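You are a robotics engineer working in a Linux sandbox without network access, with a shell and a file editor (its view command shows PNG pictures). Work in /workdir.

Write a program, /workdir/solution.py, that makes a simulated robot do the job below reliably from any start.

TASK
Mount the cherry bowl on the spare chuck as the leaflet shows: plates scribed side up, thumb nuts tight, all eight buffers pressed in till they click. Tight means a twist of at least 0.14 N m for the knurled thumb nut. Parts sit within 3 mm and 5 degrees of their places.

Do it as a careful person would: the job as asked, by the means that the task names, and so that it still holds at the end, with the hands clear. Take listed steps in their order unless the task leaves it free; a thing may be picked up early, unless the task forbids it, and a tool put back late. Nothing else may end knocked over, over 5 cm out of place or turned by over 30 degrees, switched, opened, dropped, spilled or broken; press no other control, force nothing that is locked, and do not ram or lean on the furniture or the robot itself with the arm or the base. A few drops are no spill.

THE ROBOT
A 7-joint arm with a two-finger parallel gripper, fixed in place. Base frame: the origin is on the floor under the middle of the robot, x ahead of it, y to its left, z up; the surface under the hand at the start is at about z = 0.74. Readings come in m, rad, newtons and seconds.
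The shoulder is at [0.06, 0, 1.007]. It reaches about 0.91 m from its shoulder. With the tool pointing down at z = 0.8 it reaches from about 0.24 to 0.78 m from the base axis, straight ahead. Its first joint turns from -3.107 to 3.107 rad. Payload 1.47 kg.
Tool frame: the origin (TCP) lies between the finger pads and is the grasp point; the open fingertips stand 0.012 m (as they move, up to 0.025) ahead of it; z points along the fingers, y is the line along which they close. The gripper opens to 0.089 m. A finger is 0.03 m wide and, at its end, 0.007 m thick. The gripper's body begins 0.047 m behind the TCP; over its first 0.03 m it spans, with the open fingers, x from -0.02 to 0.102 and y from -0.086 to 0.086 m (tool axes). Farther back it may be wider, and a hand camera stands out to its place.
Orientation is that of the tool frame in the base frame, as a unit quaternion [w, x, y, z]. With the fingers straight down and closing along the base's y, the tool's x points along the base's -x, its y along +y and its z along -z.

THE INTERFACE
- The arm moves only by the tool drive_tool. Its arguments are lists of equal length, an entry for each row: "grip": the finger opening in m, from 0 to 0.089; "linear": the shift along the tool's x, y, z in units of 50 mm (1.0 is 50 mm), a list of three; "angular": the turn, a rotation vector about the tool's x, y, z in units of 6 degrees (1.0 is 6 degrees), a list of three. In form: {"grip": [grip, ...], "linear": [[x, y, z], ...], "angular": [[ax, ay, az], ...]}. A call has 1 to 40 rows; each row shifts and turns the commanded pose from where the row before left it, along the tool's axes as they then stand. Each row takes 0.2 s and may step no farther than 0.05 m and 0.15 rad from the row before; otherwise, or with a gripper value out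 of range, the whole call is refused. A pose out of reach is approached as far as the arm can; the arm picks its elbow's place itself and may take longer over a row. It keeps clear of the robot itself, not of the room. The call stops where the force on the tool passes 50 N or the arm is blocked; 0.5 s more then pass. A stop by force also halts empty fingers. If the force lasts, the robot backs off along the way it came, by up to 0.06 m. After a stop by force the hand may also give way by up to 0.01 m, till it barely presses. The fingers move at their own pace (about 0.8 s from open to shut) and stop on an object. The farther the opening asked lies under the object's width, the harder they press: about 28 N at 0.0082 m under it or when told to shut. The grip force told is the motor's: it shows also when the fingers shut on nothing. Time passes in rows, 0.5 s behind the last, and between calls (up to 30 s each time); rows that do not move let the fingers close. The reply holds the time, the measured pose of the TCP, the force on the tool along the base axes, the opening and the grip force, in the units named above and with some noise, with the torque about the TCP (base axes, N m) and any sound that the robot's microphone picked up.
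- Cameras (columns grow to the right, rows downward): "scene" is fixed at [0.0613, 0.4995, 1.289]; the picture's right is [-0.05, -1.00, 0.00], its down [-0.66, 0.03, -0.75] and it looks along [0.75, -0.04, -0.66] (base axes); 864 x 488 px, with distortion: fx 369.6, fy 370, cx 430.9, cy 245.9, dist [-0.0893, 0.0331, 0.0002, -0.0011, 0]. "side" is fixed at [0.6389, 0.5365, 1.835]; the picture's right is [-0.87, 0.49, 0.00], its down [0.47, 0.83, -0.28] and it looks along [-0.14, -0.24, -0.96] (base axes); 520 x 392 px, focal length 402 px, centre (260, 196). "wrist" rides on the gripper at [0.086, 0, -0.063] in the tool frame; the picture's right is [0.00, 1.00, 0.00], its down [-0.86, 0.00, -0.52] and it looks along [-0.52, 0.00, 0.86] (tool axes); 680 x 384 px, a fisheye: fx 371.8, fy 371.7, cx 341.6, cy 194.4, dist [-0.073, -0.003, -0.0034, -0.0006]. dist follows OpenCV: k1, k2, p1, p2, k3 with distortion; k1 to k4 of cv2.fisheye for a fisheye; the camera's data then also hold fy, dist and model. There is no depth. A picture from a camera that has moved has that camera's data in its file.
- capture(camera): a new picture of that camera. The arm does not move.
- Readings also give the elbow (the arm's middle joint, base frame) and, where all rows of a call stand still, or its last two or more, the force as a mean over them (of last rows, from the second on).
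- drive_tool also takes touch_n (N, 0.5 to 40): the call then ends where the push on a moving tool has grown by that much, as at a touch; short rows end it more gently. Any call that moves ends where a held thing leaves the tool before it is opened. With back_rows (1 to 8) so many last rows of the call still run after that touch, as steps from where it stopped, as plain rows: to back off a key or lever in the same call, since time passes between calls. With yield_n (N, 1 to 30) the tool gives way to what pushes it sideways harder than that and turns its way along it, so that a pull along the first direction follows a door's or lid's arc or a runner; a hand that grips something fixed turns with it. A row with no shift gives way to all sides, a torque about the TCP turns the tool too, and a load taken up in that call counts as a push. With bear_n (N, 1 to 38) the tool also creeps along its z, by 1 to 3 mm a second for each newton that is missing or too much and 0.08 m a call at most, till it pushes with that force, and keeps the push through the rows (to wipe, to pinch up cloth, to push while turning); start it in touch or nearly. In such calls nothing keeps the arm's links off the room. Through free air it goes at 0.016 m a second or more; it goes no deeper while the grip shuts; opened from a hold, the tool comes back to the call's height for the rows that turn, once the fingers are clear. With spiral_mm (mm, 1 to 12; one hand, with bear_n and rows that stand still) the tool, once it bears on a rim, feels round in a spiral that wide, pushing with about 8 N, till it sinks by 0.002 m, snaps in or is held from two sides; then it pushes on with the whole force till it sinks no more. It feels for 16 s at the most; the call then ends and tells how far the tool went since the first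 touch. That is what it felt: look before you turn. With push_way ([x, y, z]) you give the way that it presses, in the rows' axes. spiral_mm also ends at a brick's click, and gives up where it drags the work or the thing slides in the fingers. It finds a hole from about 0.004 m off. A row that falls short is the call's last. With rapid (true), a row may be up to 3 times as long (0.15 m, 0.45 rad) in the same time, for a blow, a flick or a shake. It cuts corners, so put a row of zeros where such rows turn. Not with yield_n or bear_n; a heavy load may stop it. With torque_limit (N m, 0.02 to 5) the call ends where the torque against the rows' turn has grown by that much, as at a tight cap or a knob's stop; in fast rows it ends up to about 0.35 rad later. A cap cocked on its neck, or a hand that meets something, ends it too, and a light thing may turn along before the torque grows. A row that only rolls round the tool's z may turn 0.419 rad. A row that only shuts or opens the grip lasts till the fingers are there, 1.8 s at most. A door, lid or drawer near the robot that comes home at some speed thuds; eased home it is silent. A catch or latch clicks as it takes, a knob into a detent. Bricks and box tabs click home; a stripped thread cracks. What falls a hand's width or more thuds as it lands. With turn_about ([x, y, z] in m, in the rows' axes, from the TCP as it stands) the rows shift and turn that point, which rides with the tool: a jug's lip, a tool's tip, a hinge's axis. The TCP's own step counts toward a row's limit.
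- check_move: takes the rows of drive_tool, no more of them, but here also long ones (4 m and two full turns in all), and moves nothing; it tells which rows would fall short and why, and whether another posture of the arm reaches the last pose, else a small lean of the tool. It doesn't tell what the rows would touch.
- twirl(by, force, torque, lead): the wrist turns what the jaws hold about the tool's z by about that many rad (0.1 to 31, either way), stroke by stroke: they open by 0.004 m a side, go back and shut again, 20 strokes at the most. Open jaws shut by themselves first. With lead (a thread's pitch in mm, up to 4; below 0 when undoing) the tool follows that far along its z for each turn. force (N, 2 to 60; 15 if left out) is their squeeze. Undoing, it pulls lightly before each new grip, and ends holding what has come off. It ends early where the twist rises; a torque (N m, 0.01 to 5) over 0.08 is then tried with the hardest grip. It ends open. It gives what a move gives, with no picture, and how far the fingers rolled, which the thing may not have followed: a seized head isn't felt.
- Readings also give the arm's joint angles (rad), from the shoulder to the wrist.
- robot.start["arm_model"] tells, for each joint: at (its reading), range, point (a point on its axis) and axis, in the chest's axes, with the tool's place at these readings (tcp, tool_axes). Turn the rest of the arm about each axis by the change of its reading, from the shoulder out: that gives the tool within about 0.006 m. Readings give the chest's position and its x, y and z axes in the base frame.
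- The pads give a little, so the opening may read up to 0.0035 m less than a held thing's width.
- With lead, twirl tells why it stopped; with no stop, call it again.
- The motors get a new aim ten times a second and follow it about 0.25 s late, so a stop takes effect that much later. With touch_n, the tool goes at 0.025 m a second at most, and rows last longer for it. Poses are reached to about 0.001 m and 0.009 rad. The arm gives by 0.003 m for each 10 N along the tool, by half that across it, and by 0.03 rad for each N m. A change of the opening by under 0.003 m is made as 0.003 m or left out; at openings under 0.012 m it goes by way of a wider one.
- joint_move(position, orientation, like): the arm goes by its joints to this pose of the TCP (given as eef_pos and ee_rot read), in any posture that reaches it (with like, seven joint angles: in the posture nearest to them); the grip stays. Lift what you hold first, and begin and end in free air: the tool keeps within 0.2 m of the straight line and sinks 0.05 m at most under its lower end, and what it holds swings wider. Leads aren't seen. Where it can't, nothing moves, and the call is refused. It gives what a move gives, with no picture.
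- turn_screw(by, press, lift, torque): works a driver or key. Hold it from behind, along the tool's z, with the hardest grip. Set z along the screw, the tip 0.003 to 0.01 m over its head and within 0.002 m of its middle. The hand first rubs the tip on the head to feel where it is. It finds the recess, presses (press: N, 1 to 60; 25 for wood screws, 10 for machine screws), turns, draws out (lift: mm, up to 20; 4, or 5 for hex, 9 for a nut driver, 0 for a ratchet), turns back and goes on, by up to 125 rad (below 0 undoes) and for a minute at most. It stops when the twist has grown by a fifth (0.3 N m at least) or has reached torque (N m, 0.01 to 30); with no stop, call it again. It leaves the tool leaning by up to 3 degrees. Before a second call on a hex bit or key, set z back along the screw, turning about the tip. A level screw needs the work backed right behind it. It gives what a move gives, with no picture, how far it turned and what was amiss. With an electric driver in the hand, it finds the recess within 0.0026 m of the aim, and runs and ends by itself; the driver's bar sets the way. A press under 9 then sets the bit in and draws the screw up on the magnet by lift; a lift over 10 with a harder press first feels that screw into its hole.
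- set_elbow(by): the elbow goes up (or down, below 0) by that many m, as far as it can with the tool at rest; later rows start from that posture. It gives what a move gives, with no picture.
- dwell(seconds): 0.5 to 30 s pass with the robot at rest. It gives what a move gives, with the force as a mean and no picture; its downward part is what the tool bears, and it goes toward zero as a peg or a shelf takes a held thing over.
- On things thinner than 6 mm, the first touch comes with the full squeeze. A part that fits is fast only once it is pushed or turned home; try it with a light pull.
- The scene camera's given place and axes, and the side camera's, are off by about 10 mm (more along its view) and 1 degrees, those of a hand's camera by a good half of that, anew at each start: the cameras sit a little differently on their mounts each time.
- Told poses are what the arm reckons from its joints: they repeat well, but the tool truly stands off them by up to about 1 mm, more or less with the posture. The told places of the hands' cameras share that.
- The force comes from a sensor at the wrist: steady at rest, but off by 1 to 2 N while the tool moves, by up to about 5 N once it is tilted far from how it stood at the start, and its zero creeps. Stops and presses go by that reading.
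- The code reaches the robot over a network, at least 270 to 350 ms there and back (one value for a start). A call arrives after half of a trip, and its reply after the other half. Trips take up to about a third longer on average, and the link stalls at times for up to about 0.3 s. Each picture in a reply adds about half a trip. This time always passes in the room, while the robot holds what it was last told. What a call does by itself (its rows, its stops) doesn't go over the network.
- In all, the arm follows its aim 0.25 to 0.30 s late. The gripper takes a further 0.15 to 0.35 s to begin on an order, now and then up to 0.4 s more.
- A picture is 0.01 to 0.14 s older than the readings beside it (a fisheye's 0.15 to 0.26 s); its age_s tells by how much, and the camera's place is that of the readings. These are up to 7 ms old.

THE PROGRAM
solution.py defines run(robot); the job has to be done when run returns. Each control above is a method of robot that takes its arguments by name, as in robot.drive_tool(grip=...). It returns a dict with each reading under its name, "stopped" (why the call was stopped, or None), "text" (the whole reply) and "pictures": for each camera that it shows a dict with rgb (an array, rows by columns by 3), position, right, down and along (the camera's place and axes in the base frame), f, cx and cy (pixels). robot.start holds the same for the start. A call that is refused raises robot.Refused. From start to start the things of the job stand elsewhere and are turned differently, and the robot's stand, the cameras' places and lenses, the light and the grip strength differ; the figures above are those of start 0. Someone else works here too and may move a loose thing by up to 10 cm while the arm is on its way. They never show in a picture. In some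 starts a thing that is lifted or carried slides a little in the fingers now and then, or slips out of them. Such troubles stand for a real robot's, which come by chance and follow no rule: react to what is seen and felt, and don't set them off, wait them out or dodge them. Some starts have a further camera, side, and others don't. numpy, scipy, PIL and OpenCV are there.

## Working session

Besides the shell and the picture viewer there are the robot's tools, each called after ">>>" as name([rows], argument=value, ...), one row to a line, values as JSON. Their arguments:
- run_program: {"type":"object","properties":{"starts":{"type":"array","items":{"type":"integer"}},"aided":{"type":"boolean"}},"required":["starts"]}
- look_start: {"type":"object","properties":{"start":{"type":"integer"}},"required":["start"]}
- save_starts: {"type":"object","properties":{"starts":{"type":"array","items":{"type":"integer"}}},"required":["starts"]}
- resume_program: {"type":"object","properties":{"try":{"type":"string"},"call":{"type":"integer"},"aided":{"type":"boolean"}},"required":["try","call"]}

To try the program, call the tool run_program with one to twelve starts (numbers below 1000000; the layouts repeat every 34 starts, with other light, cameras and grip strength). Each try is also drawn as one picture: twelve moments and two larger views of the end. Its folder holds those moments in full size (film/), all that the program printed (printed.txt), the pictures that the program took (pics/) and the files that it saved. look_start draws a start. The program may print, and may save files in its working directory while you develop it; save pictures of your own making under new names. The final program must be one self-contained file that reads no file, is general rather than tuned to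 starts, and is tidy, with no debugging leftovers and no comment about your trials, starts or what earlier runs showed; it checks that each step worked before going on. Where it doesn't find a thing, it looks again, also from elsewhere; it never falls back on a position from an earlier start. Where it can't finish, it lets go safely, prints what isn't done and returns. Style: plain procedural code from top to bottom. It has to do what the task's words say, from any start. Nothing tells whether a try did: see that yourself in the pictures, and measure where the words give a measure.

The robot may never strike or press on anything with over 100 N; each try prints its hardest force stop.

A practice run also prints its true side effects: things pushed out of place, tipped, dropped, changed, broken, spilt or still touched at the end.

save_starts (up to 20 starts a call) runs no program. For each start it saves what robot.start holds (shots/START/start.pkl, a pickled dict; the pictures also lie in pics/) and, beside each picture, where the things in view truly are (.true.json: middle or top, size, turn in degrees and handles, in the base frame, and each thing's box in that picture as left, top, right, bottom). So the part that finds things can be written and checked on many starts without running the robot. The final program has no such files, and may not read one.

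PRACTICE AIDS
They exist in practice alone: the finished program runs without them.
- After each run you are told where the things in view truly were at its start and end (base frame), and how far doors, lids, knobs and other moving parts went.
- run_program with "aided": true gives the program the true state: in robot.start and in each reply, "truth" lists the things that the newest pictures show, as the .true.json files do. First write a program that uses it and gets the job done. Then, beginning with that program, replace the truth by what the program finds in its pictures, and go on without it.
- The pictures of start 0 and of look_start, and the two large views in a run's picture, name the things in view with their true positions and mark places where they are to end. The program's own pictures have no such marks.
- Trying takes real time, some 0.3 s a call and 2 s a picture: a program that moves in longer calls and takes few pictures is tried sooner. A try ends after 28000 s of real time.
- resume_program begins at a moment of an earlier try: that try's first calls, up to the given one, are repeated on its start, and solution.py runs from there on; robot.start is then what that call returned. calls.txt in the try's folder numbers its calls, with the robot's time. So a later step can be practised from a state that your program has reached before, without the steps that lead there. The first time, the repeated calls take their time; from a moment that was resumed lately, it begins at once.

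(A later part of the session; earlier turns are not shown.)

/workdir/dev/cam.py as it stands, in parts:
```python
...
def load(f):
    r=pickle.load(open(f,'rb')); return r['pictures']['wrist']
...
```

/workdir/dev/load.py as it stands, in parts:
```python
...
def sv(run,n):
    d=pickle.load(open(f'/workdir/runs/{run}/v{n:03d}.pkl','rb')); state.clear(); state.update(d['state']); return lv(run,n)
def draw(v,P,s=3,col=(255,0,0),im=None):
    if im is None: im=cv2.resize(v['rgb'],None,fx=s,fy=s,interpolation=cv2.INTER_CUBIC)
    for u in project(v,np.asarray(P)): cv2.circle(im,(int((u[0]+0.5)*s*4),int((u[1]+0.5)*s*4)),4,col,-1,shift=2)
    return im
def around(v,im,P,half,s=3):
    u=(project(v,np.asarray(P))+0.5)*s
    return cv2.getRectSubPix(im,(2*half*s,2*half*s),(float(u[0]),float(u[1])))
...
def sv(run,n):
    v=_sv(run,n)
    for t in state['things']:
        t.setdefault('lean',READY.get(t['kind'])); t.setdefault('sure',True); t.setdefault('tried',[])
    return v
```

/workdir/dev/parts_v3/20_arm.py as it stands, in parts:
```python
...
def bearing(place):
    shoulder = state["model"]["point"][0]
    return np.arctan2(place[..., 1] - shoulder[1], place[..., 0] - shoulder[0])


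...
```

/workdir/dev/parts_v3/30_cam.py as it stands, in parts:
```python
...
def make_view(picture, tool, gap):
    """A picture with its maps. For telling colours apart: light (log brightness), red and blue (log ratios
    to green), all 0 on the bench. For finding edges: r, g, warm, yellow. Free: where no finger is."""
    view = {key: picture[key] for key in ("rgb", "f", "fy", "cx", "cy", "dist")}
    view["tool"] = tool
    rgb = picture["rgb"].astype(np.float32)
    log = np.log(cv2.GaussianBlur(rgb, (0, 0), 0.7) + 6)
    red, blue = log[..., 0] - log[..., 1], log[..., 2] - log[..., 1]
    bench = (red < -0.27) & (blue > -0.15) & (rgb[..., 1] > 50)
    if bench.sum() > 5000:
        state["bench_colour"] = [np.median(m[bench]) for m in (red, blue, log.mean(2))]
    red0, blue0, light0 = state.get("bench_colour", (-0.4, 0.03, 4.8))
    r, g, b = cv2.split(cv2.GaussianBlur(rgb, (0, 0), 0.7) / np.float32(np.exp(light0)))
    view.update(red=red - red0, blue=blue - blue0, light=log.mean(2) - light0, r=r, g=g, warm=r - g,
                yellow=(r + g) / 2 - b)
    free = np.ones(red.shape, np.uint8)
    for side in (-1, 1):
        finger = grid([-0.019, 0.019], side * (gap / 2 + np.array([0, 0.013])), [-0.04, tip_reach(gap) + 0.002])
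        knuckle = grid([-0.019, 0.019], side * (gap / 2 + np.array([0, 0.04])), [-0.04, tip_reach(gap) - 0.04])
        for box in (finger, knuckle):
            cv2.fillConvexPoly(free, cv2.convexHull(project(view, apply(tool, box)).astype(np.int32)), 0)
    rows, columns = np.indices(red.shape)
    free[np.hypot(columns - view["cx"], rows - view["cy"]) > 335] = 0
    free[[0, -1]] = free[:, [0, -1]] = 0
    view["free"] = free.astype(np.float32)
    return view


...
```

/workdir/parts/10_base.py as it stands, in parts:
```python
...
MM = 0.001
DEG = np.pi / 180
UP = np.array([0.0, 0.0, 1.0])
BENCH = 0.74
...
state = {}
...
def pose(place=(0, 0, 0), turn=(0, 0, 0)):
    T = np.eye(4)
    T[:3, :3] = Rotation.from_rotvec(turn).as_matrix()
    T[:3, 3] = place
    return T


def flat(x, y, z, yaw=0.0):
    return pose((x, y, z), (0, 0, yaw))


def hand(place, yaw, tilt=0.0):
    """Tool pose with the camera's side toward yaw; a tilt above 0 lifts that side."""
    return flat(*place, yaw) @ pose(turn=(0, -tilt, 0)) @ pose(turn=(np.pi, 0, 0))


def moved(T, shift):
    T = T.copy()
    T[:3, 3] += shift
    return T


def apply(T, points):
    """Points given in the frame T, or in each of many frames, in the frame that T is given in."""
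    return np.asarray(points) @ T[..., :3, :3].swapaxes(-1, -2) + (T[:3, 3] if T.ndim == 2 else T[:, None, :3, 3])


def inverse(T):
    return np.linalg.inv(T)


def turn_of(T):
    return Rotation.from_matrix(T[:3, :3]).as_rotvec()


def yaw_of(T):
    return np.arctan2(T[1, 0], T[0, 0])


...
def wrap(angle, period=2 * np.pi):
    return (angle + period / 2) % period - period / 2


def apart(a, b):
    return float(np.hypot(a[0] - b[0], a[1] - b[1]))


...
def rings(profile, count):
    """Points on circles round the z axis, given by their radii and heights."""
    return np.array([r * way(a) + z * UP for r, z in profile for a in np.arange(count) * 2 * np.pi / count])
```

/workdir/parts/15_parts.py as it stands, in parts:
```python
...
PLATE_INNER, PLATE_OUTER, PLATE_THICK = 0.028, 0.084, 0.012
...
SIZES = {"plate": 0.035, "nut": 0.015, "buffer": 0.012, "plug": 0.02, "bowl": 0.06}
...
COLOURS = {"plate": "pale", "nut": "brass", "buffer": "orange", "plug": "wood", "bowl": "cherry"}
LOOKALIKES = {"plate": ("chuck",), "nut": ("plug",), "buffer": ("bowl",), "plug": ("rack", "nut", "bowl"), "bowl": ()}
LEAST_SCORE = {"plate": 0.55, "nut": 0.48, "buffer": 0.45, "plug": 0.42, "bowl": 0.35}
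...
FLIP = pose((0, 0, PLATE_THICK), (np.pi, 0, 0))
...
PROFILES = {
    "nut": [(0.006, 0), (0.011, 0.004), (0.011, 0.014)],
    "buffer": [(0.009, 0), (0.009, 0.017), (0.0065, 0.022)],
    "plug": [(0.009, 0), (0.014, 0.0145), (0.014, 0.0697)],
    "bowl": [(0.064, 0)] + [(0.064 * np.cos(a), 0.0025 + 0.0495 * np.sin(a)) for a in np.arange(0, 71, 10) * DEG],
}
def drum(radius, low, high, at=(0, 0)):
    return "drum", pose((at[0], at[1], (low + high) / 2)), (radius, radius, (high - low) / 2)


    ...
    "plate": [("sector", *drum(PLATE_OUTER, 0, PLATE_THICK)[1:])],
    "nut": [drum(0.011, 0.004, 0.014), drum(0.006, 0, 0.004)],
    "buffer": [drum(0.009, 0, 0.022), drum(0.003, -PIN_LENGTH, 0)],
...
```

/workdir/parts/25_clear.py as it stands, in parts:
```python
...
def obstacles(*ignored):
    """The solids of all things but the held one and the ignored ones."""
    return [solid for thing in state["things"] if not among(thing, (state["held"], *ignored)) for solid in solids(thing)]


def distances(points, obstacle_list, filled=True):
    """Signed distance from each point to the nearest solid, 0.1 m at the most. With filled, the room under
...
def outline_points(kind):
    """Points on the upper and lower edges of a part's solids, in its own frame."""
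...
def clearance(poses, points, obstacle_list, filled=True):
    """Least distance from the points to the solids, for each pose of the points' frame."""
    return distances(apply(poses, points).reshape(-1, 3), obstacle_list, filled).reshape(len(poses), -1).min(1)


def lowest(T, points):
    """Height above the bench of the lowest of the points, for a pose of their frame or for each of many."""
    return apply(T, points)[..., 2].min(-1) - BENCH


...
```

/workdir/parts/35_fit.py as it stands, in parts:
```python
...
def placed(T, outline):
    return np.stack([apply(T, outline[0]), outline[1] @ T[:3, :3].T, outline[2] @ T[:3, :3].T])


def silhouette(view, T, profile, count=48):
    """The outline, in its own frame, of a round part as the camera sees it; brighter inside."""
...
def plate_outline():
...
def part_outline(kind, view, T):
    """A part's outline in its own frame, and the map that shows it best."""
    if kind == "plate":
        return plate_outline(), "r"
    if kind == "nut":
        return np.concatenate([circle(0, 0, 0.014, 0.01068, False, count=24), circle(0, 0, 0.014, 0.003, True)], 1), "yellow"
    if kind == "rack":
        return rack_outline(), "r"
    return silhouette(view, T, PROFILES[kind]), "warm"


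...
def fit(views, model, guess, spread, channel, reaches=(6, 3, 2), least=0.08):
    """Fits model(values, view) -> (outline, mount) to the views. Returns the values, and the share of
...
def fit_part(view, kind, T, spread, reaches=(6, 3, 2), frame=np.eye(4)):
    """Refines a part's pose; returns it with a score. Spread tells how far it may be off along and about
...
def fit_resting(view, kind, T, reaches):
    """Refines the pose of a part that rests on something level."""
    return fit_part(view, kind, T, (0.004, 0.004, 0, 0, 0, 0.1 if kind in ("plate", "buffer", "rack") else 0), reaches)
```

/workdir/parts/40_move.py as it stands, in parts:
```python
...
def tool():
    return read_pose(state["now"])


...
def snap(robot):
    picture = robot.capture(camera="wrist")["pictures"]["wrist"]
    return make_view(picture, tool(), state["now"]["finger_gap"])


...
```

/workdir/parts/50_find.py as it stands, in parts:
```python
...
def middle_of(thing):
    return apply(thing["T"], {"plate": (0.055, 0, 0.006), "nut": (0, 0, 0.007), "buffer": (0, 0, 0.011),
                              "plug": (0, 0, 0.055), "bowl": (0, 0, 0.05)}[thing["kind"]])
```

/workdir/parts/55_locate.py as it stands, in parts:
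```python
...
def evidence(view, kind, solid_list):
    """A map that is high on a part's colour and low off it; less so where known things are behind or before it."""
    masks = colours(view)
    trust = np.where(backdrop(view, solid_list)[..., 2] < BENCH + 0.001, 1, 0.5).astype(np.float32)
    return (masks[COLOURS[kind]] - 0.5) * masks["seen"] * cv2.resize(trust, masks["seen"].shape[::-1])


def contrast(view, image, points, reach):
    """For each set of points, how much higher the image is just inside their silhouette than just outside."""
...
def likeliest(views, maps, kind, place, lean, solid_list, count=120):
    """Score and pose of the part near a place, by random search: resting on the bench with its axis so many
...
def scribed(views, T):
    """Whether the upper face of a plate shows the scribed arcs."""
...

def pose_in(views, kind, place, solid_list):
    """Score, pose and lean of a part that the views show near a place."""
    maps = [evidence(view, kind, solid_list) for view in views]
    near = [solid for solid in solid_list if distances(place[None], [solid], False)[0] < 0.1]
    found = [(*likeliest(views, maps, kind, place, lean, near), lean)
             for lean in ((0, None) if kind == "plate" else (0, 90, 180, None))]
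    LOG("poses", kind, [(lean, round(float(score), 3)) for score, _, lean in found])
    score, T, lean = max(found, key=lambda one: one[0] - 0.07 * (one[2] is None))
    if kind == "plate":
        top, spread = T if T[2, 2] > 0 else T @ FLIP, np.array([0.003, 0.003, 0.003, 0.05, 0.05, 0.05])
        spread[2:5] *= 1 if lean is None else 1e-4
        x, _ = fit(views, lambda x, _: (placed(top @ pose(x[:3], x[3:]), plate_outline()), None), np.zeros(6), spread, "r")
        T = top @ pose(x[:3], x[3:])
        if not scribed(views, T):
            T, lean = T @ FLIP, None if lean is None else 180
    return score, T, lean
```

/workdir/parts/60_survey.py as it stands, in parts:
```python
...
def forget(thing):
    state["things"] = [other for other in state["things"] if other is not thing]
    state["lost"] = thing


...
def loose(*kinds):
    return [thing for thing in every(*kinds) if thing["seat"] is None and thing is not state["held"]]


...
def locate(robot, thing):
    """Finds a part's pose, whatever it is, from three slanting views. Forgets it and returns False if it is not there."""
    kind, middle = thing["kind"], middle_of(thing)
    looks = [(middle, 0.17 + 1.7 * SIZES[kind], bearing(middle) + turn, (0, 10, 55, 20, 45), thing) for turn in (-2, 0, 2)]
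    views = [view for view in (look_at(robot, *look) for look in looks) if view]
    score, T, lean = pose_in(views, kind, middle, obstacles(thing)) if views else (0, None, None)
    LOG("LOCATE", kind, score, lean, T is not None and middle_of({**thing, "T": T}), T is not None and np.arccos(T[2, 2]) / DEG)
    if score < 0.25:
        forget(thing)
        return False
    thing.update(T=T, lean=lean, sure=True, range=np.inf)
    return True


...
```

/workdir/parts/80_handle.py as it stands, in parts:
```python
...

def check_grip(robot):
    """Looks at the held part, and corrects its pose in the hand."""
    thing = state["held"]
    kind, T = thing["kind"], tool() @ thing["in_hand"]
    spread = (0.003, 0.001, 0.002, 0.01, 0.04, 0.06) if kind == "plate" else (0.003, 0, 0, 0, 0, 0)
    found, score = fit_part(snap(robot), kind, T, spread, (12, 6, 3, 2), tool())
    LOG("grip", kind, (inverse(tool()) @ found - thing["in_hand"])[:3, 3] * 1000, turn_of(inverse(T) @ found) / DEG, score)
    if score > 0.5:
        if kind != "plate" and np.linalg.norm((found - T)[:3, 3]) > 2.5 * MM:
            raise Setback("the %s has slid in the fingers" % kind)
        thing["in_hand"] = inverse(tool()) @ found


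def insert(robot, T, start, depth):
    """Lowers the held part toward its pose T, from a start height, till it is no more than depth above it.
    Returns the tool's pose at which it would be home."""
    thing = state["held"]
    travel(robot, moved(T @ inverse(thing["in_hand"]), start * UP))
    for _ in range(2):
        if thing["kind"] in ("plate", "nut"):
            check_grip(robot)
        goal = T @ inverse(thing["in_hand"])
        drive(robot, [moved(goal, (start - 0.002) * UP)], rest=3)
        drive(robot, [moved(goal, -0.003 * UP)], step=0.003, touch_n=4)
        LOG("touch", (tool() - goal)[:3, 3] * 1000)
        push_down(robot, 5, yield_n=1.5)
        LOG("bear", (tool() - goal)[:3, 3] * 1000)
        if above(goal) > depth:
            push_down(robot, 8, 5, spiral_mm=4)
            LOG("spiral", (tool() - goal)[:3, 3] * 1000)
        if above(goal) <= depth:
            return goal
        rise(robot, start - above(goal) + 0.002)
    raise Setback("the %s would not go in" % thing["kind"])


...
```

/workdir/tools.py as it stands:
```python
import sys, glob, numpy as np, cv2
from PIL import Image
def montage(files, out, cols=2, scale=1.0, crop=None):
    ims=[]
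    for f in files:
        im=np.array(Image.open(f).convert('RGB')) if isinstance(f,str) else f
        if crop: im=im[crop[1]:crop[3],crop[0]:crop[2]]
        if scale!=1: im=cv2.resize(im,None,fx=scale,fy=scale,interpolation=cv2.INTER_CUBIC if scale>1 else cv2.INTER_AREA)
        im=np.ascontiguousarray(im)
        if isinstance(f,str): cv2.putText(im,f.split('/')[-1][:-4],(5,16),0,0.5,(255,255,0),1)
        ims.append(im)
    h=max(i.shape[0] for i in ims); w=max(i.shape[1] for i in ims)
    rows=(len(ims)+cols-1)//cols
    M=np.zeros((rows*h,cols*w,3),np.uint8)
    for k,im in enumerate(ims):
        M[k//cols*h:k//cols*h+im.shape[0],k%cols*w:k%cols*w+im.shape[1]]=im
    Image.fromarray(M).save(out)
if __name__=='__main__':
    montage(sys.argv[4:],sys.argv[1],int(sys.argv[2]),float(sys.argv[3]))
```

View /workdir/tmp/m.png

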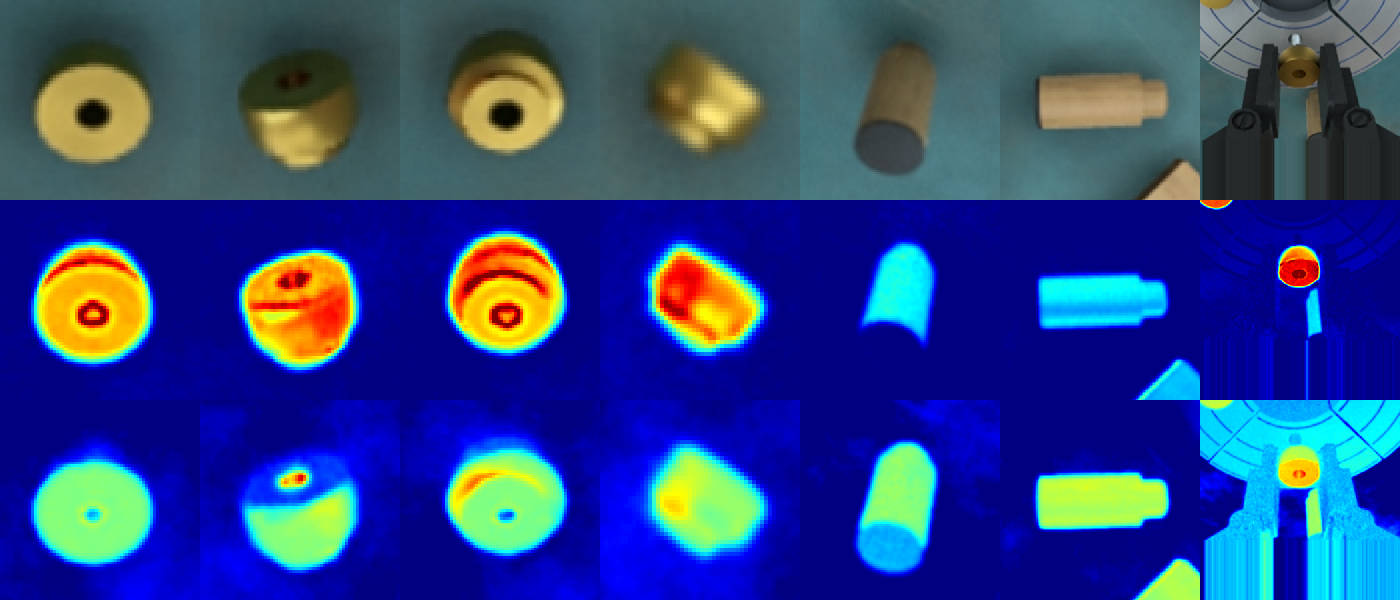

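```bash
cd /workdir; cat > tmp/a.py <<'E'
exec(open('/workdir/dev/load.py').read())
from scipy.optimize import minimize
sets=[]
for ns,P,lean in (((48,49,50),(0.5121,0.2634),0),((67,68,69),(0.4797,0.2645),90),((70,71,72),(0.4784,0.2659),180)):
    vs=[sv('023_start6',n) for n in ns]; ms=[cv2.GaussianBlur(np.clip(-v['blue']/0.7,0,1),(0,0),0.8) for v in vs]
    sets.append((vs,ms,P,lean))
def score(prof,x,s):
    vs,ms,P,lean=s; sh=rings(prof,32); T=flat(0,0,0,x[2])@pose(turn=(0,lean*DEG,0)); T=moved(T,np.array([P[0]+x[0]*MM,P[1]+x[1]*MM,0])-apply(T,sh.mean(0))*[1,1,0]); T[2,3]-=lowest(T,sh)
    return np.mean([contrast(v,m,apply(T,sh)[None],1.5)[0] for v,m in zip(vs,ms)])
def prof(p): return [(p[0]*MM,0),(p[1]*MM,p[2]*MM),(p[1]*MM,p[3]*MM)]
p=np.array([8,10.7,4,14.]); xs=[]
for s in sets:
    best=max(((score(prof(p),(dx,dy,a),s),(dx,dy,a)) for dx in (-2,0,2) for dy in (-2,0,2) for a in (np.arange(0,6.28,0.2) if s[3]==90 else [0]))); xs.append(best[1])
for it in range(3):
    for i,s in enumerate(sets): xs[i]=minimize(lambda x:-score(prof(p),x,s),xs[i],method='Nelder-Mead',options=dict(initial_simplex=np.vstack([xs[i],xs[i]+np.diag([.5,.5,.1])]))).x
    p=minimize(lambda p:-sum(score(prof(p),x,s) for x,s in zip(xs,sets)),p,method='Nelder-Mead').x
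    print(p,[round(score(prof(p),x,s),3) for x,s in zip(xs,sets)])
E
python3 tmp/a.py
```

```text
[ 7.0973 10.4375  4.1303 15.1015] [np.float64(0.525), np.float64(0.439), np.float64(0.53)]
[ 6.2479 10.4312  4.339  15.3438] [np.float64(0.538), np.float64(0.443), np.float64(0.531)]
[ 5.472  10.4008  4.2476 15.413 ] [np.float64(0.536), np.float64(0.452), np.float64(0.536)]
```

```bash
cd /workdir; cat >> tmp/a.py <<'E'
ims=[]
p=np.array([8.2,10.7,4,14.])
for i,s in enumerate(sets):
    x=minimize(lambda x:-score(prof(p),x,s),xs[i],method='Nelder-Mead',options=dict(initial_simplex=np.vstack([xs[i],xs[i]+np.diag([.5,.5,.1])]))).x
    vs,ms,P,lean=s; sh=rings(prof(p),32); T=flat(0,0,0,x[2])@pose(turn=(0,lean*DEG,0)); T=moved(T,np.array([P[0]+x[0]*MM,P[1]+x[1]*MM,0])-apply(T,sh.mean(0))*[1,1,0]); T[2,3]-=lowest(T,sh)
    for v in vs:
        im=draw(v,apply(T,sh),5); ims.append(around(v,im,apply(T,sh.mean(0)),30,5))
tools.montage(ims,'tmp/m.png',5,1)
E
python3 tmp/a.py >/dev/null
```

```text
(no output)
```

View /workdir/tmp/m.png

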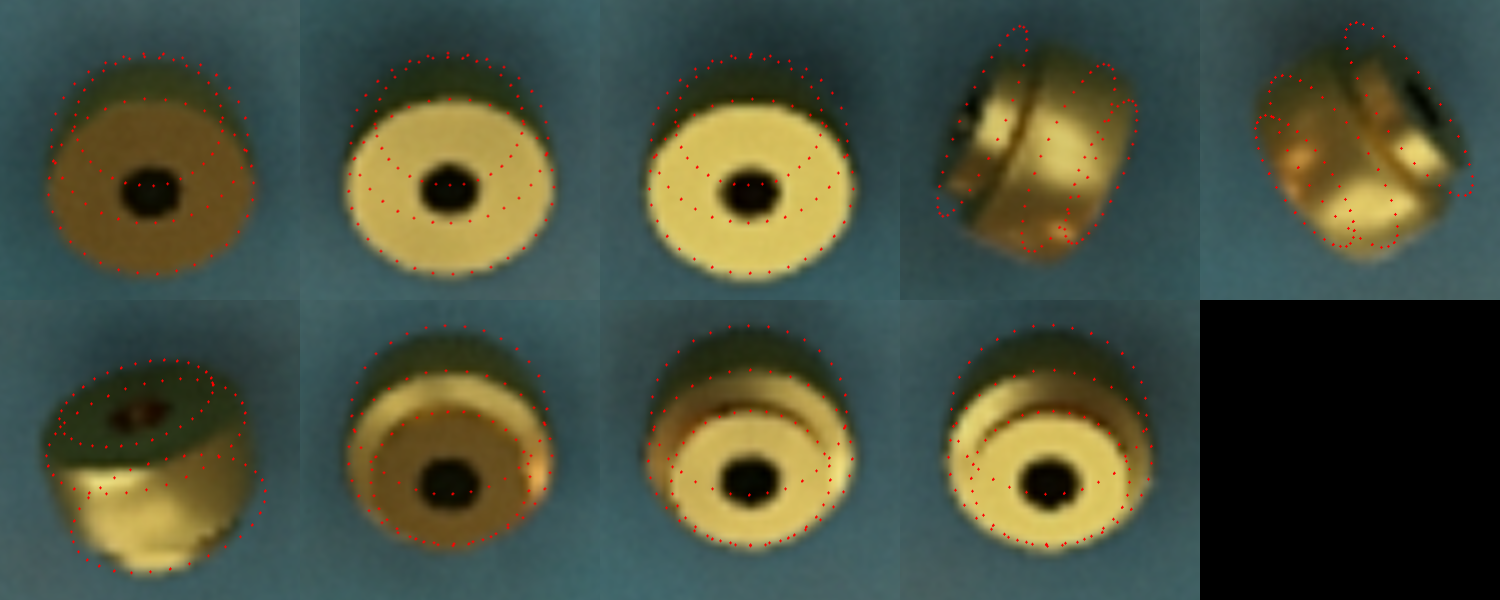

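```bash
cd /workdir; cat > tmp/a.py <<'E'
exec(open('/workdir/dev/load.py').read())
from scipy.optimize import minimize
sets=[]
for ns,P,lean in (((48,49,50),(0.5121,0.2634),0),((67,68,69),(0.4797,0.2645),90),((70,71,72),(0.4784,0.2659),180),((27,28,29),(0.6018,0.0242),0)):
    vs=[sv('023_start6',n) for n in ns]; ms=[cv2.GaussianBlur(np.clip(-v['blue']/0.7,0,1),(0,0),0.8) for v in vs]
    sets.append((vs,ms,P,lean))
def score(prof,x,s,lean=None):
    vs,ms,P,l=s; lean=l if lean is None else lean; sh=rings(prof,24); T=flat(0,0,0,x[2])@pose(turn=(0,lean*DEG,0)); T=moved(T,np.array([P[0]+x[0]*MM,P[1]+x[1]*MM,0])-apply(T,sh.mean(0))*[1,1,0]); T[2,3]-=lowest(T,sh)
    return np.mean([contrast(v,m,apply(T,sh)[None],1.5)[0] for v,m in zip(vs,ms)])
def prof(p): return [(p[0]*MM,0),(p[1]*MM,p[2]*MM),(p[1]*MM,0.014)]
def opt(p,s,x,lean=None):
    x=np.array(x,float); r=minimize(lambda x:-score(prof(p),x,s,lean),x,method='Nelder-Mead',options=dict(initial_simplex=np.vstack([x,x+np.diag([1,1,.2])]),xatol=.02,fatol=1e-3)); return -r.fun,r.x
p=np.array([8.2,10.7,4.])
rs=sorted([opt(p,sets[1],(0,0,a)) for a in np.arange(0,6.28,0.5)],key=lambda r:-r[0]); print([(round(a,3),np.round(b,1).tolist()) for a,b in rs[:5]])
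xs=[opt(p,sets[0],(0,0,0))[1],rs[0][1],opt(p,sets[2],(0,0,0))[1],opt(p,sets[3],(0,0,0))[1]]
for it in range(2):
    p=minimize(lambda p:-sum(score(prof(p),x,s) for x,s in zip(xs,sets)),p,method='Nelder-Mead').x
    xs=[opt(p,s,x)[1] for x,s in zip(xs,sets)]; print(p)
for pp in (p,np.array([8,10.5,4.])):
  for s in sets:
    l=sorted([opt(pp,s,(0,0,a),90) for a in np.arange(0,6.28,0.7)],key=lambda r:-r[0]); other=[r for r in l if abs(wrap(r[1][2]-l[0][1][2]))>2]
    print(s[3],'up %.3f inv %.3f lie %.3f rev %.3f'%(opt(pp,s,(0,0,0),0)[0],opt(pp,s,(0,0,0),180)[0],l[0][0],other[0][0]))
E
python3 tmp/a.py
```

```text
[(np.float64(0.51), [2.9, -1.2, 2.8]), (np.float64(0.51), [2.9, -1.3, 2.8]), (np.float64(0.51), [2.9, -1.3, 2.8]), (np.float64(0.51), [2.9, -1.2, 2.8]), (np.float64(0.51), [2.9, -1.2, 2.8])]
[ 7.9202 10.8104  5.6893]
[ 7.9151 10.8111  6.0321]
0 up 0.555 inv 0.223 lie 0.481 rev 0.479
90 up 0.358 inv 0.178 lie 0.525 rev 0.449
180 up 0.393 inv 0.438 lie 0.302 rev 0.297
0 up 0.541 inv 0.237 lie 0.466 rev 0.461
0 up 0.493 inv 0.224 lie 0.467 rev 0.467
90 up 0.339 inv 0.205 lie 0.510 rev 0.473
180 up 0.458 inv 0.500 lie 0.316 rev 0.314
0 up 0.477 inv 0.245 lie 0.450 rev 0.446
```

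```bash
cd /workdir; python3 - <<'E'
def sub(f,a,b,n=1):
    s=open(f).read(); assert s.count(a)>=1,(f,a); open(f,'w').write(s.replace(a,b) if n==0 else s.replace(a,b,n))
f='parts/15_parts.py'
sub(f,'"nut": [(0.006, 0), (0.011, 0.004), (0.011, 0.014)],','"nut": [(0.008, 0), (0.0108, 0.0055), (0.0108, 0.014)],')
sub(f,'drum(0.006, 0, 0.004)]','drum(0.008, 0, 0.004)]')
sub(f,'LOOKALIKES =','TINTS = {"plate": (0.3, 0), "nut": (0.2, -0.7), "buffer": (1.3, -0.4), "plug": (0.5, -0.33), "bowl": (0.75, -0.3)}\nLOOKALIKES =')
f='parts/55_locate.py'
sub(f,'''    return (masks[COLOURS[kind]] - 0.5) * masks["seen"] * cv2.resize(trust, masks["seen"].shape[::-1])
''','''    red, blue = TINTS[kind]
    tint = np.clip((red * view["red"] + blue * view["blue"]) / (red ** 2 + blue ** 2), 0, 1)
    if kind == "plate":
        tint *= masks["pale"]
    return (tint - 0.5) * masks["seen"] * cv2.resize(trust, tint.shape[::-1])
''')
s=open(f).read()
s=s[:s.index('def pose_in')]+'''def exact_plate(views, T):
    """Pose and lean of a plate, from a rough pose that may have the wrong face up."""
    top = T if T[2, 2] > 0 else T @ FLIP
    x, _ = fit(views, lambda x, _: (placed(top @ pose(x[:3], x[3:]), plate_outline()), None), np.zeros(6),
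               (0.003, 0.003, 0.003, 0.05, 0.05, 0.05), "r", (8, 5, 3, 2))
    top = top @ pose(x[:3], x[3:])
    level = apply(top, outline_points("plate"))[:, 2].max() < BENCH + PLATE_THICK + 0.003
    if level:
        top = flat(*top[:2, 3], BENCH, yaw_of(top))
    T, lean = (top, 0) if scribed(views, top) else (top @ FLIP, 180)
    return T, lean if level else None


def pose_in(views, kind, place, solid_list):
    """Score, pose and lean of a part that the views show near a place. A part is hardly ever out of level
    unless something props it up."""
    maps = [evidence(view, kind, solid_list) for view in views]
    near = [solid for solid in solid_list if distances(place[None], [solid], False)[0] < 0.1]
    free_score, free = likeliest(views, maps, kind, place, None, near)
    if kind == "plate":
        return (free_score, *exact_plate(views, free))
    rests = [(*likeliest(views, maps, kind, place, lean, near), lean) for lean in (0, 90, 180)]
    best = max(rests, key=lambda rest: rest[0])
    propped = clearance(free[None], outline_points(kind), near, False)[0] < 0.004
    LOG("poses", kind, [(lean, round(float(score), 3)) for score, _, lean in rests], round(float(free_score), 3), propped)
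    return (free_score, free, None) if free_score > best[0] + (0.06 if propped else 0.2) else best
'''
open(f,'w').write(s)
f='parts/60_survey.py'
sub(f,'''from three slanting views. Forgets it and returns False if it is not there."""
    kind, middle = thing["kind"], middle_of(thing)
    looks = [(middle, 0.17 + 1.7 * SIZES[kind], bearing(middle) + turn, (0, 10, 55, 20, 45), thing) for turn in (-2, 0, 2)]
''','''from above and from three sides. Forgets it and returns False if it is not there."""
    kind, middle, slanting = thing["kind"], middle_of(thing), (0, 10, 55, 20, 45)
    looks = [(middle, 0.165 + 1.7 * SIZES[kind], bearing(middle) + turn, tilts, thing)
             for turn, tilts in ((-2, slanting), (0, slanting), (0, (30, 40, 20)), (2, slanting))]
''')
f='parts/80_handle.py'
s=open(f).read()
a=s.index('def check_grip'); b=s.index('def insert')
s=s[:a]+'''def check_grip(robot):
    """Looks at the held plate or nut, which may have slid down in the fingers, and corrects its pose in the hand."""
    thing, view = state["held"], snap(robot)
    kind, T = thing["kind"], tool() @ thing["in_hand"]
    spread = (0.003, 0.001, 0.002, 0.01, 0.04, 0.06) if kind == "plate" else (0.0005, 0, 0.002, 0, 0, 0)
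    fits = [fit_part(view, kind, moved(T, -slide * UP), spread, (10, 6, 3, 2), tool()) for slide in (0, 0.003, 0.006)]
    found, score = max(fits, key=lambda one: one[1] - 20 * np.linalg.norm((one[0] - T)[:3, 3]))
    LOG("grip", kind, (inverse(tool()) @ found - thing["in_hand"])[:3, 3] * 1000, turn_of(inverse(T) @ found) / DEG, score)
    if score > 0.45:
        thing["in_hand"] = inverse(tool()) @ found


'''+s[b:]
open(f,'w').write(s)
E
cat > dev/t10.py <<'E'
exec(open('/workdir/dev/load.py').read())
import time
def LOG(*a): print('  ',*[np.round(x,2) if isinstance(x,(np.ndarray,float)) else x for x in a],end='')
for run,ns,kind,P in (('023_start6',[48,49,50],'nut',(0.5121,0.2634,0.751)),('023_start6',[67,68,69],'nut',(0.4797,0.2645,.751)),('023_start6',[70,71,72],'nut',(0.4784,0.2659,.75)),('023_start6',[27,28,29],'nut',(0.6018,0.0242,.75)),
      ('022_start1',[21,22,23],'plate',(0.505,-0.122,.75)),('022_start1',[28,29,30],'plate',(0.416,0.022,.75)),('021_start1',[55,56,57],'nut',(0.449,0.012,0.83)),('021_start1',[62,63,64],'bowl',(0.42,0.058,0.75)),('020_start1',[64,65,66],'buffer',(0.377,0.278,.75)),('018_start3',[157],'plug',(0.565,0.177,.75)),('018_start5',[72],'nut',(0.646,0.089,.75))):
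    views=[sv(run,n) for n in ns]; P=np.array(P)
    for t in loose(kind):
        if apart(middle_of(t),P)<0.02 or kind=='plug': forget(t)
    print(run,ns[0],end=''); sc,T,lean=pose_in(views,kind,P,obstacles())
    print('  ->',round(sc,2),lean,middle_of({'kind':kind,'T':T}),'tilt %.1f az %.0f'%(np.arccos(T[2,2])/DEG,np.arctan2(T[1,2],T[0,2])/DEG))
for run,n in (('023_start6',57),('023_start6',58),('023_start6',53),('023_start3',47),('023_start6',46),('023_start5',46),('023_start6',36)):
    v=sv(run,n); snap=lambda r:v
    if state['held']: check_grip(None); print()
E
python3 dev/t10.py
```

```text
023_start6 48   poses nut [(0, 0.628), (90, 0.561), (180, 0.292)] 0.67 False  -> 0.63 0 [0.5105 0.2639 0.747 ] tilt 0.0 az 0
023_start6 67   poses nut [(0, 0.44), (90, 0.599), (180, 0.227)] 0.63 False  -> 0.6 90 [0.4816 0.2637 0.7508] tilt 90.0 az 160
023_start6 70   poses nut [(0, 0.515), (90, 0.388), (180, 0.535)] 0.66 False  -> 0.54 180 [0.4792 0.2653 0.747 ] tilt 180.0 az -82
023_start6 27   poses nut [(0, 0.609), (90, 0.539), (180, 0.275)] 0.65 False  -> 0.61 0 [0.6023 0.0233 0.747 ] tilt 0.0 az 0
022_start1 21   arcs [-0. -0. -0.]  -> 0.58 None [ 0.5035 -0.1219  0.7584] tilt 162.1 az -49
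022_start1 28   arcs [-0. -0. -0.]  -> 0.42 None [0.4197 0.019  0.7538] tilt 165.7 az -168
021_start1 55   poses nut [(0, 0.07), (90, 0.128), (180, 0.078)] 0.31 True  -> 0.31 None [0.4475 0.0117 0.827 ] tilt 1.1 az 1
021_start1 62   poses bowl [(0, 0.12), (90, 0.295), (180, 0.089)] 0.43 True  -> 0.43 None [0.3878 0.0759 0.8222] tilt 50.7 az 150
020_start1 64   poses buffer [(0, 0.371), (90, 0.55), (180, 0.378)] 0.55 False  -> 0.55 90 [0.3776 0.2765 0.749 ] tilt 90.0 az -76
018_start3 157   poses plug [(0, 0.352), (90, 0.64), (180, 0.385)] 0.66 False  -> 0.64 90 [0.5506 0.1901 0.754 ] tilt 90.0 az 137
018_start5 72   poses nut [(0, 0.488), (90, 0.605), (180, 0.509)] 0.62 False  -> 0.6 90 [0.6457 0.0885 0.7508] tilt 90.0 az -5
   grip nut [0.07 0.   2.26] [ 0. -0. -0.] 0.56
   grip nut [-0.53  0.06  1.64] [-0.  0. -0.] 0.56
   grip nut [-0.05 -0.01  0.01] [ 0. -0.  0.] 0.31
   grip nut [ 0.63 -0.    5.05] [-0. -0.  0.] 1.0
   grip plate [-1.13  0.51  2.94] [-0.93 -0.14  2.63] 0.7
   grip plate [-1.25  0.39  4.61] [-0.85  1.11  1.67] 0.69
```

```bash
cd /workdir; python3 - <<'E'
def sub(f,a,b,n=1):
    s=open(f).read(); assert s.count(a)>=1,(f,a); open(f,'w').write(s.replace(a,b) if n==0 else s.replace(a,b,n))
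sub('parts/30_cam.py','yellow=(r + g) / 2 - b)','yellow=(r + g) / 2 - b, brassy=blue0 - blue)')
sub('parts/30_cam.py','r, g, warm, yellow. Free: where no finger is."""','r, g, warm, yellow, brassy. Free: where no\n    finger is."""')
sub('parts/35_fit.py','''    if kind == "nut":
        return np''','''    if kind == "nut" and state["held"]:
        return silhouette(view, T, PROFILES[kind]), "brassy"
    if kind == "nut":
        return np''')
sub('parts/55_locate.py','''    return (free_score, free, None) if free_score > best[0] + (0.06 if propped else 0.2) else best
''','''    if free_score > best[0] + (0.06 if propped else 0.2):
        return free_score, free, None
    if kind == "nut" and best[2] != 90:
        LOG("tops", [fit_resting(view, kind, rests[0][1], (3, 2))[1] for view in views])
        return rests[0] if np.mean([fit_resting(view, kind, rests[0][1], (3, 2))[1] for view in views]) > 0.75 else rests[2]
    return best
''')
E
python3 dev/t10.py | grep -v "bowl\|arcs\|plug\|buffer\|plate" | sed 's/np.float64//g'
```

```text
023_start6 48   poses nut [(0, 0.628), (90, 0.561), (180, 0.292)] 0.67 False   tops [(0.9318181818181818), (1.0), (1.0)]  -> 0.63 0 [0.5105 0.2639 0.747 ] tilt 0.0 az 0
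023_start6 67   poses nut [(0, 0.44), (90, 0.599), (180, 0.227)] 0.63 False  -> 0.6 90 [0.4816 0.2637 0.7508] tilt 90.0 az 160
023_start6 70   poses nut [(0, 0.515), (90, 0.388), (180, 0.535)] 0.66 False   tops [(0.5227272727272727), (0.5), (0.5)]  -> 0.54 180 [0.4792 0.2653 0.747 ] tilt 180.0 az -82
023_start6 27   poses nut [(0, 0.609), (90, 0.539), (180, 0.275)] 0.65 False   tops [(0.9772727272727273), (1.0), (1.0)]  -> 0.61 0 [0.6023 0.0233 0.747 ] tilt 0.0 az 0
021_start1 55   poses nut [(0, 0.07), (90, 0.128), (180, 0.078)] 0.31 True  -> 0.31 None [0.4475 0.0117 0.827 ] tilt 1.1 az 1
018_start5 72   poses nut [(0, 0.488), (90, 0.605), (180, 0.509)] 0.62 False  -> 0.6 90 [0.6457 0.0885 0.7508] tilt 90.0 az -5
   grip nut [-1.56  0.    4.31] [-0. -0. -0.] 0.76
   grip nut [-1.92  0.06  3.44] [-0. -0. -0.] 0.59
   grip nut [-0.52 -0.01  0.95] [ 0. -0. -0.] 0.82
   grip nut [ 0.88 -0.    3.97] [-0. -0.  0.] 0.66
```

```bash
cd /workdir && ls && wc -l parts/*.py && cat build.sh S LL && cat dev/hooks.py dev/full.py
```

```text
L
LL
S
build.sh
dev
parts
pics
runs
shots
solution.py
start0
tmp
tools.py
   89 parts/10_base.py
   53 parts/15_parts.py
   48 parts/20_arm.py
   98 parts/25_clear.py
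   80 parts/30_cam.py
  149 parts/35_fit.py
  162 parts/40_move.py
  132 parts/50_find.py
  139 parts/55_locate.py
  263 parts/60_survey.py
  155 parts/70_grasp.py
  215 parts/80_handle.py
  110 parts/90_job.py
 1693 total
#!/bin/bash
# build.sh [experiment]: joins the parts into solution.py
cd /workdir
if [ -n "$1" ]; then cat parts/*.py dev/hooks.py $1 > solution.py; else cat parts/*.py > solution.py; fi
python3 -c "import ast;ast.parse(open('solution.py').read())"
#!/usr/bin/env python3
import sys,glob,re,os
pats=sys.argv[1:] or [sorted(glob.glob('/workdir/runs/*'))[-1].split('/')[-1][:3]]
ds=[d for d in sorted(glob.glob('/workdir/runs/*')) if any((p.split('-')[0]<=os.path.basename(d)[:3]<=p.split('-')[-1]) for p in pats)]
for d in ds:
    if not os.path.exists(d+'/log.txt'): print(d,'no log'); continue
    L=open(d+'/log.txt').read().split('\n'); out=[]; n={'direct':0,'aside':0,'spiral':0}; sn=0
    for l in L:
        w=l.split()
        if len(w)<3: continue
        h=w[1]; nums=[float(x) for x in re.findall(r'-?\d+\.?\d*(?:e-\d+)?',' '.join(w[3:]))] if w[2] in('grip','seated','hover') else []
        if w[2]=='snap': sn=w[3]
        if w[2]=='PART': n[w[-1]]=n.get(w[-1],0)+1
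        if w[2]=='spiral': n['spiral']+=1
        if w[2]=='counts':
            if re.findall(r'\d+',' '.join(w[3:]))!=['4','4','8','1','1']: out.append(' '.join(w[2:]))
        if w[2] in('SETBACK','NO','NOTE'): out.append(h+' v%s '%sn+' '.join(w[3 if w[2]!='NO' else 2:])[:90])
        if w[2]=='grip' and nums[-1]>0.35 and (max(map(abs,nums[:3]))>2.5 or max(map(abs,nums[3:6]))>3): out.append(h+' v%s grip %s %s'%(sn,w[3],[round(x,1) for x in nums]))
        if w[2]=='seated' and (nums[-1]<0.4 or max(map(abs,nums[:3]))>3): out.append(h+' v%s seated %s %s'%(sn,w[3],[round(x,1) for x in nums]))
        if 'heard' in l and 'snap' not in l.split('heard')[1][:12]: out.append(h+' '+l[l.index('heard'):][:40])
        if 'passed its limit' in l or 'blocked' in l or 'out of reach' in l: out.append(h+' v%s '%sn+l[l.index("['") if "['" in l else l.index('["') if '["' in l else 0:][:90]) if w[2]!='SETBACK' else 0
        if 'Error' in l or 'Failed' in l and 'raise' not in l: out.append(l[:150])
    last=[l for l in L if re.match(r'\d+ #',l)][-1].split()
    print(os.path.basename(d),last[0],last[1],n,open(d+'/printed.txt').read().strip().split('\n')[-1][:80] if os.path.exists(d+'/printed.txt') else '')
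    m=int(os.environ.get('N',8))
    for o in out[:m]: print('     ',o)
    if len(out)>m: print('      ... %d more'%(len(out)-m))
#!/bin/bash
# LL run from to
d=$(ls -d /workdir/runs/$1* | tail -1)
sed -e 's/; the commanded pose[^]]*//' -e 's/ M \[[^]]*\]//' -e 's/: the force on the tool changed by as much as was asked/ TOUCH/' -e "s/, 'push_way': \[[^]]*\]//" -e 's/  */ /g' $d/log.txt | { [ -n "$Q" ] && cat || sed -e 's/ q \[[^]]*\]//'; } | awk -v a=$2 -v b=$3 '{split($2,n,"#"); if (n[2]>=a && n[2]<=b) print}' | grep -v CHECKP | cut -c1-${W:-200}

import pickle as _pk, time as _time, traceback as _tb, os as _os
_log = {"n": 0, "calls": 0}
_snap0, _drive0 = snap, drive
class Counted:
    def __init__(self, robot):
        self._r = robot; self.start = robot.start; self.Refused = robot.Refused
    def __getattr__(self, name):
        f = getattr(self._r, name)
        def call(**k):
            _log["calls"] += 1
            r = f(**k)
            if name not in ("capture",):
                extra = [l[:200] for l in r["text"].split("\n") if not l.startswith(("stops so far", "time", "eef", "ee_", "contact", "moment", "finger_gap", "gripper", "joint", "elbow", "chest", "mean force"))]
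                o = {a: (np.round(b, 3).tolist() if not isinstance(b, bool) else b) for a, b in k.items() if a not in ("grip", "linear", "angular")}
                LOG("  ", name[:5], len(k.get("grip", [])), o or "", r.get("eef_pos"), "F", r.get("contact_force"), "M", r.get("moment"), "gap", r.get("finger_gap"), r.get("gripper_force"), "q", np.round(r.get("joint angles", 0), 1).tolist(), extra or "")
            return r
        return call
def snap(robot):
    r = robot.capture(camera="wrist"); w = r["pictures"]["wrist"]
    _log["n"] += 1
    _pk.dump(dict(pic=w, tool=tool(), gap=state["now"]["finger_gap"], truth=r.get("truth"), mount=state["mount"], state=_plain()), open("v%03d.pkl" % _log["n"], "wb"))
    LOG("snap", _log["n"])
    return make_view(w, tool(), state["now"]["finger_gap"])
def _plain():
    s = dict(state); s["now"] = {k: v for k, v in state["now"].items() if k != "pictures"}
    return s
def LOG(*a):
    with open("log.txt", "a") as f:
        print("%.0f #%d" % (state["now"]["time"], _log["calls"]), *[np.round(x, 4).tolist() if isinstance(x, (np.ndarray, float, np.floating)) else x for x in a], file=f)
def CHECK(name=""):
    _pk.dump(dict(state=_plain(), log=dict(_log)), open("c%04d.pkl" % _log["calls"], "wb")); LOG("CHECKPOINT", name)
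def RESUME(robot, path):
    d = _pk.load(open(path, "rb")); state.update(clicks=0); state.update(d["state"]); _log.update(d["log"])
    if "eef_pos" in robot.start: state["now"] = robot.start
def run(robot):
    robot = Counted(robot)
    t0 = _time.time()
    try:
        if robot.start["time"] > 0:
            RESUME(robot, open("/workdir/dev/resume.txt").read().strip())
        else:
            get_to_know(robot)
            LOG("counts", {k: len(every(k)) for k in COUNTS})
        assemble(robot)
        print("done %.0f" % (_time.time() - t0), state["undone"])
    except Exception:
        print(_tb.format_exc()[-300:]); LOG(_tb.format_exc())
```

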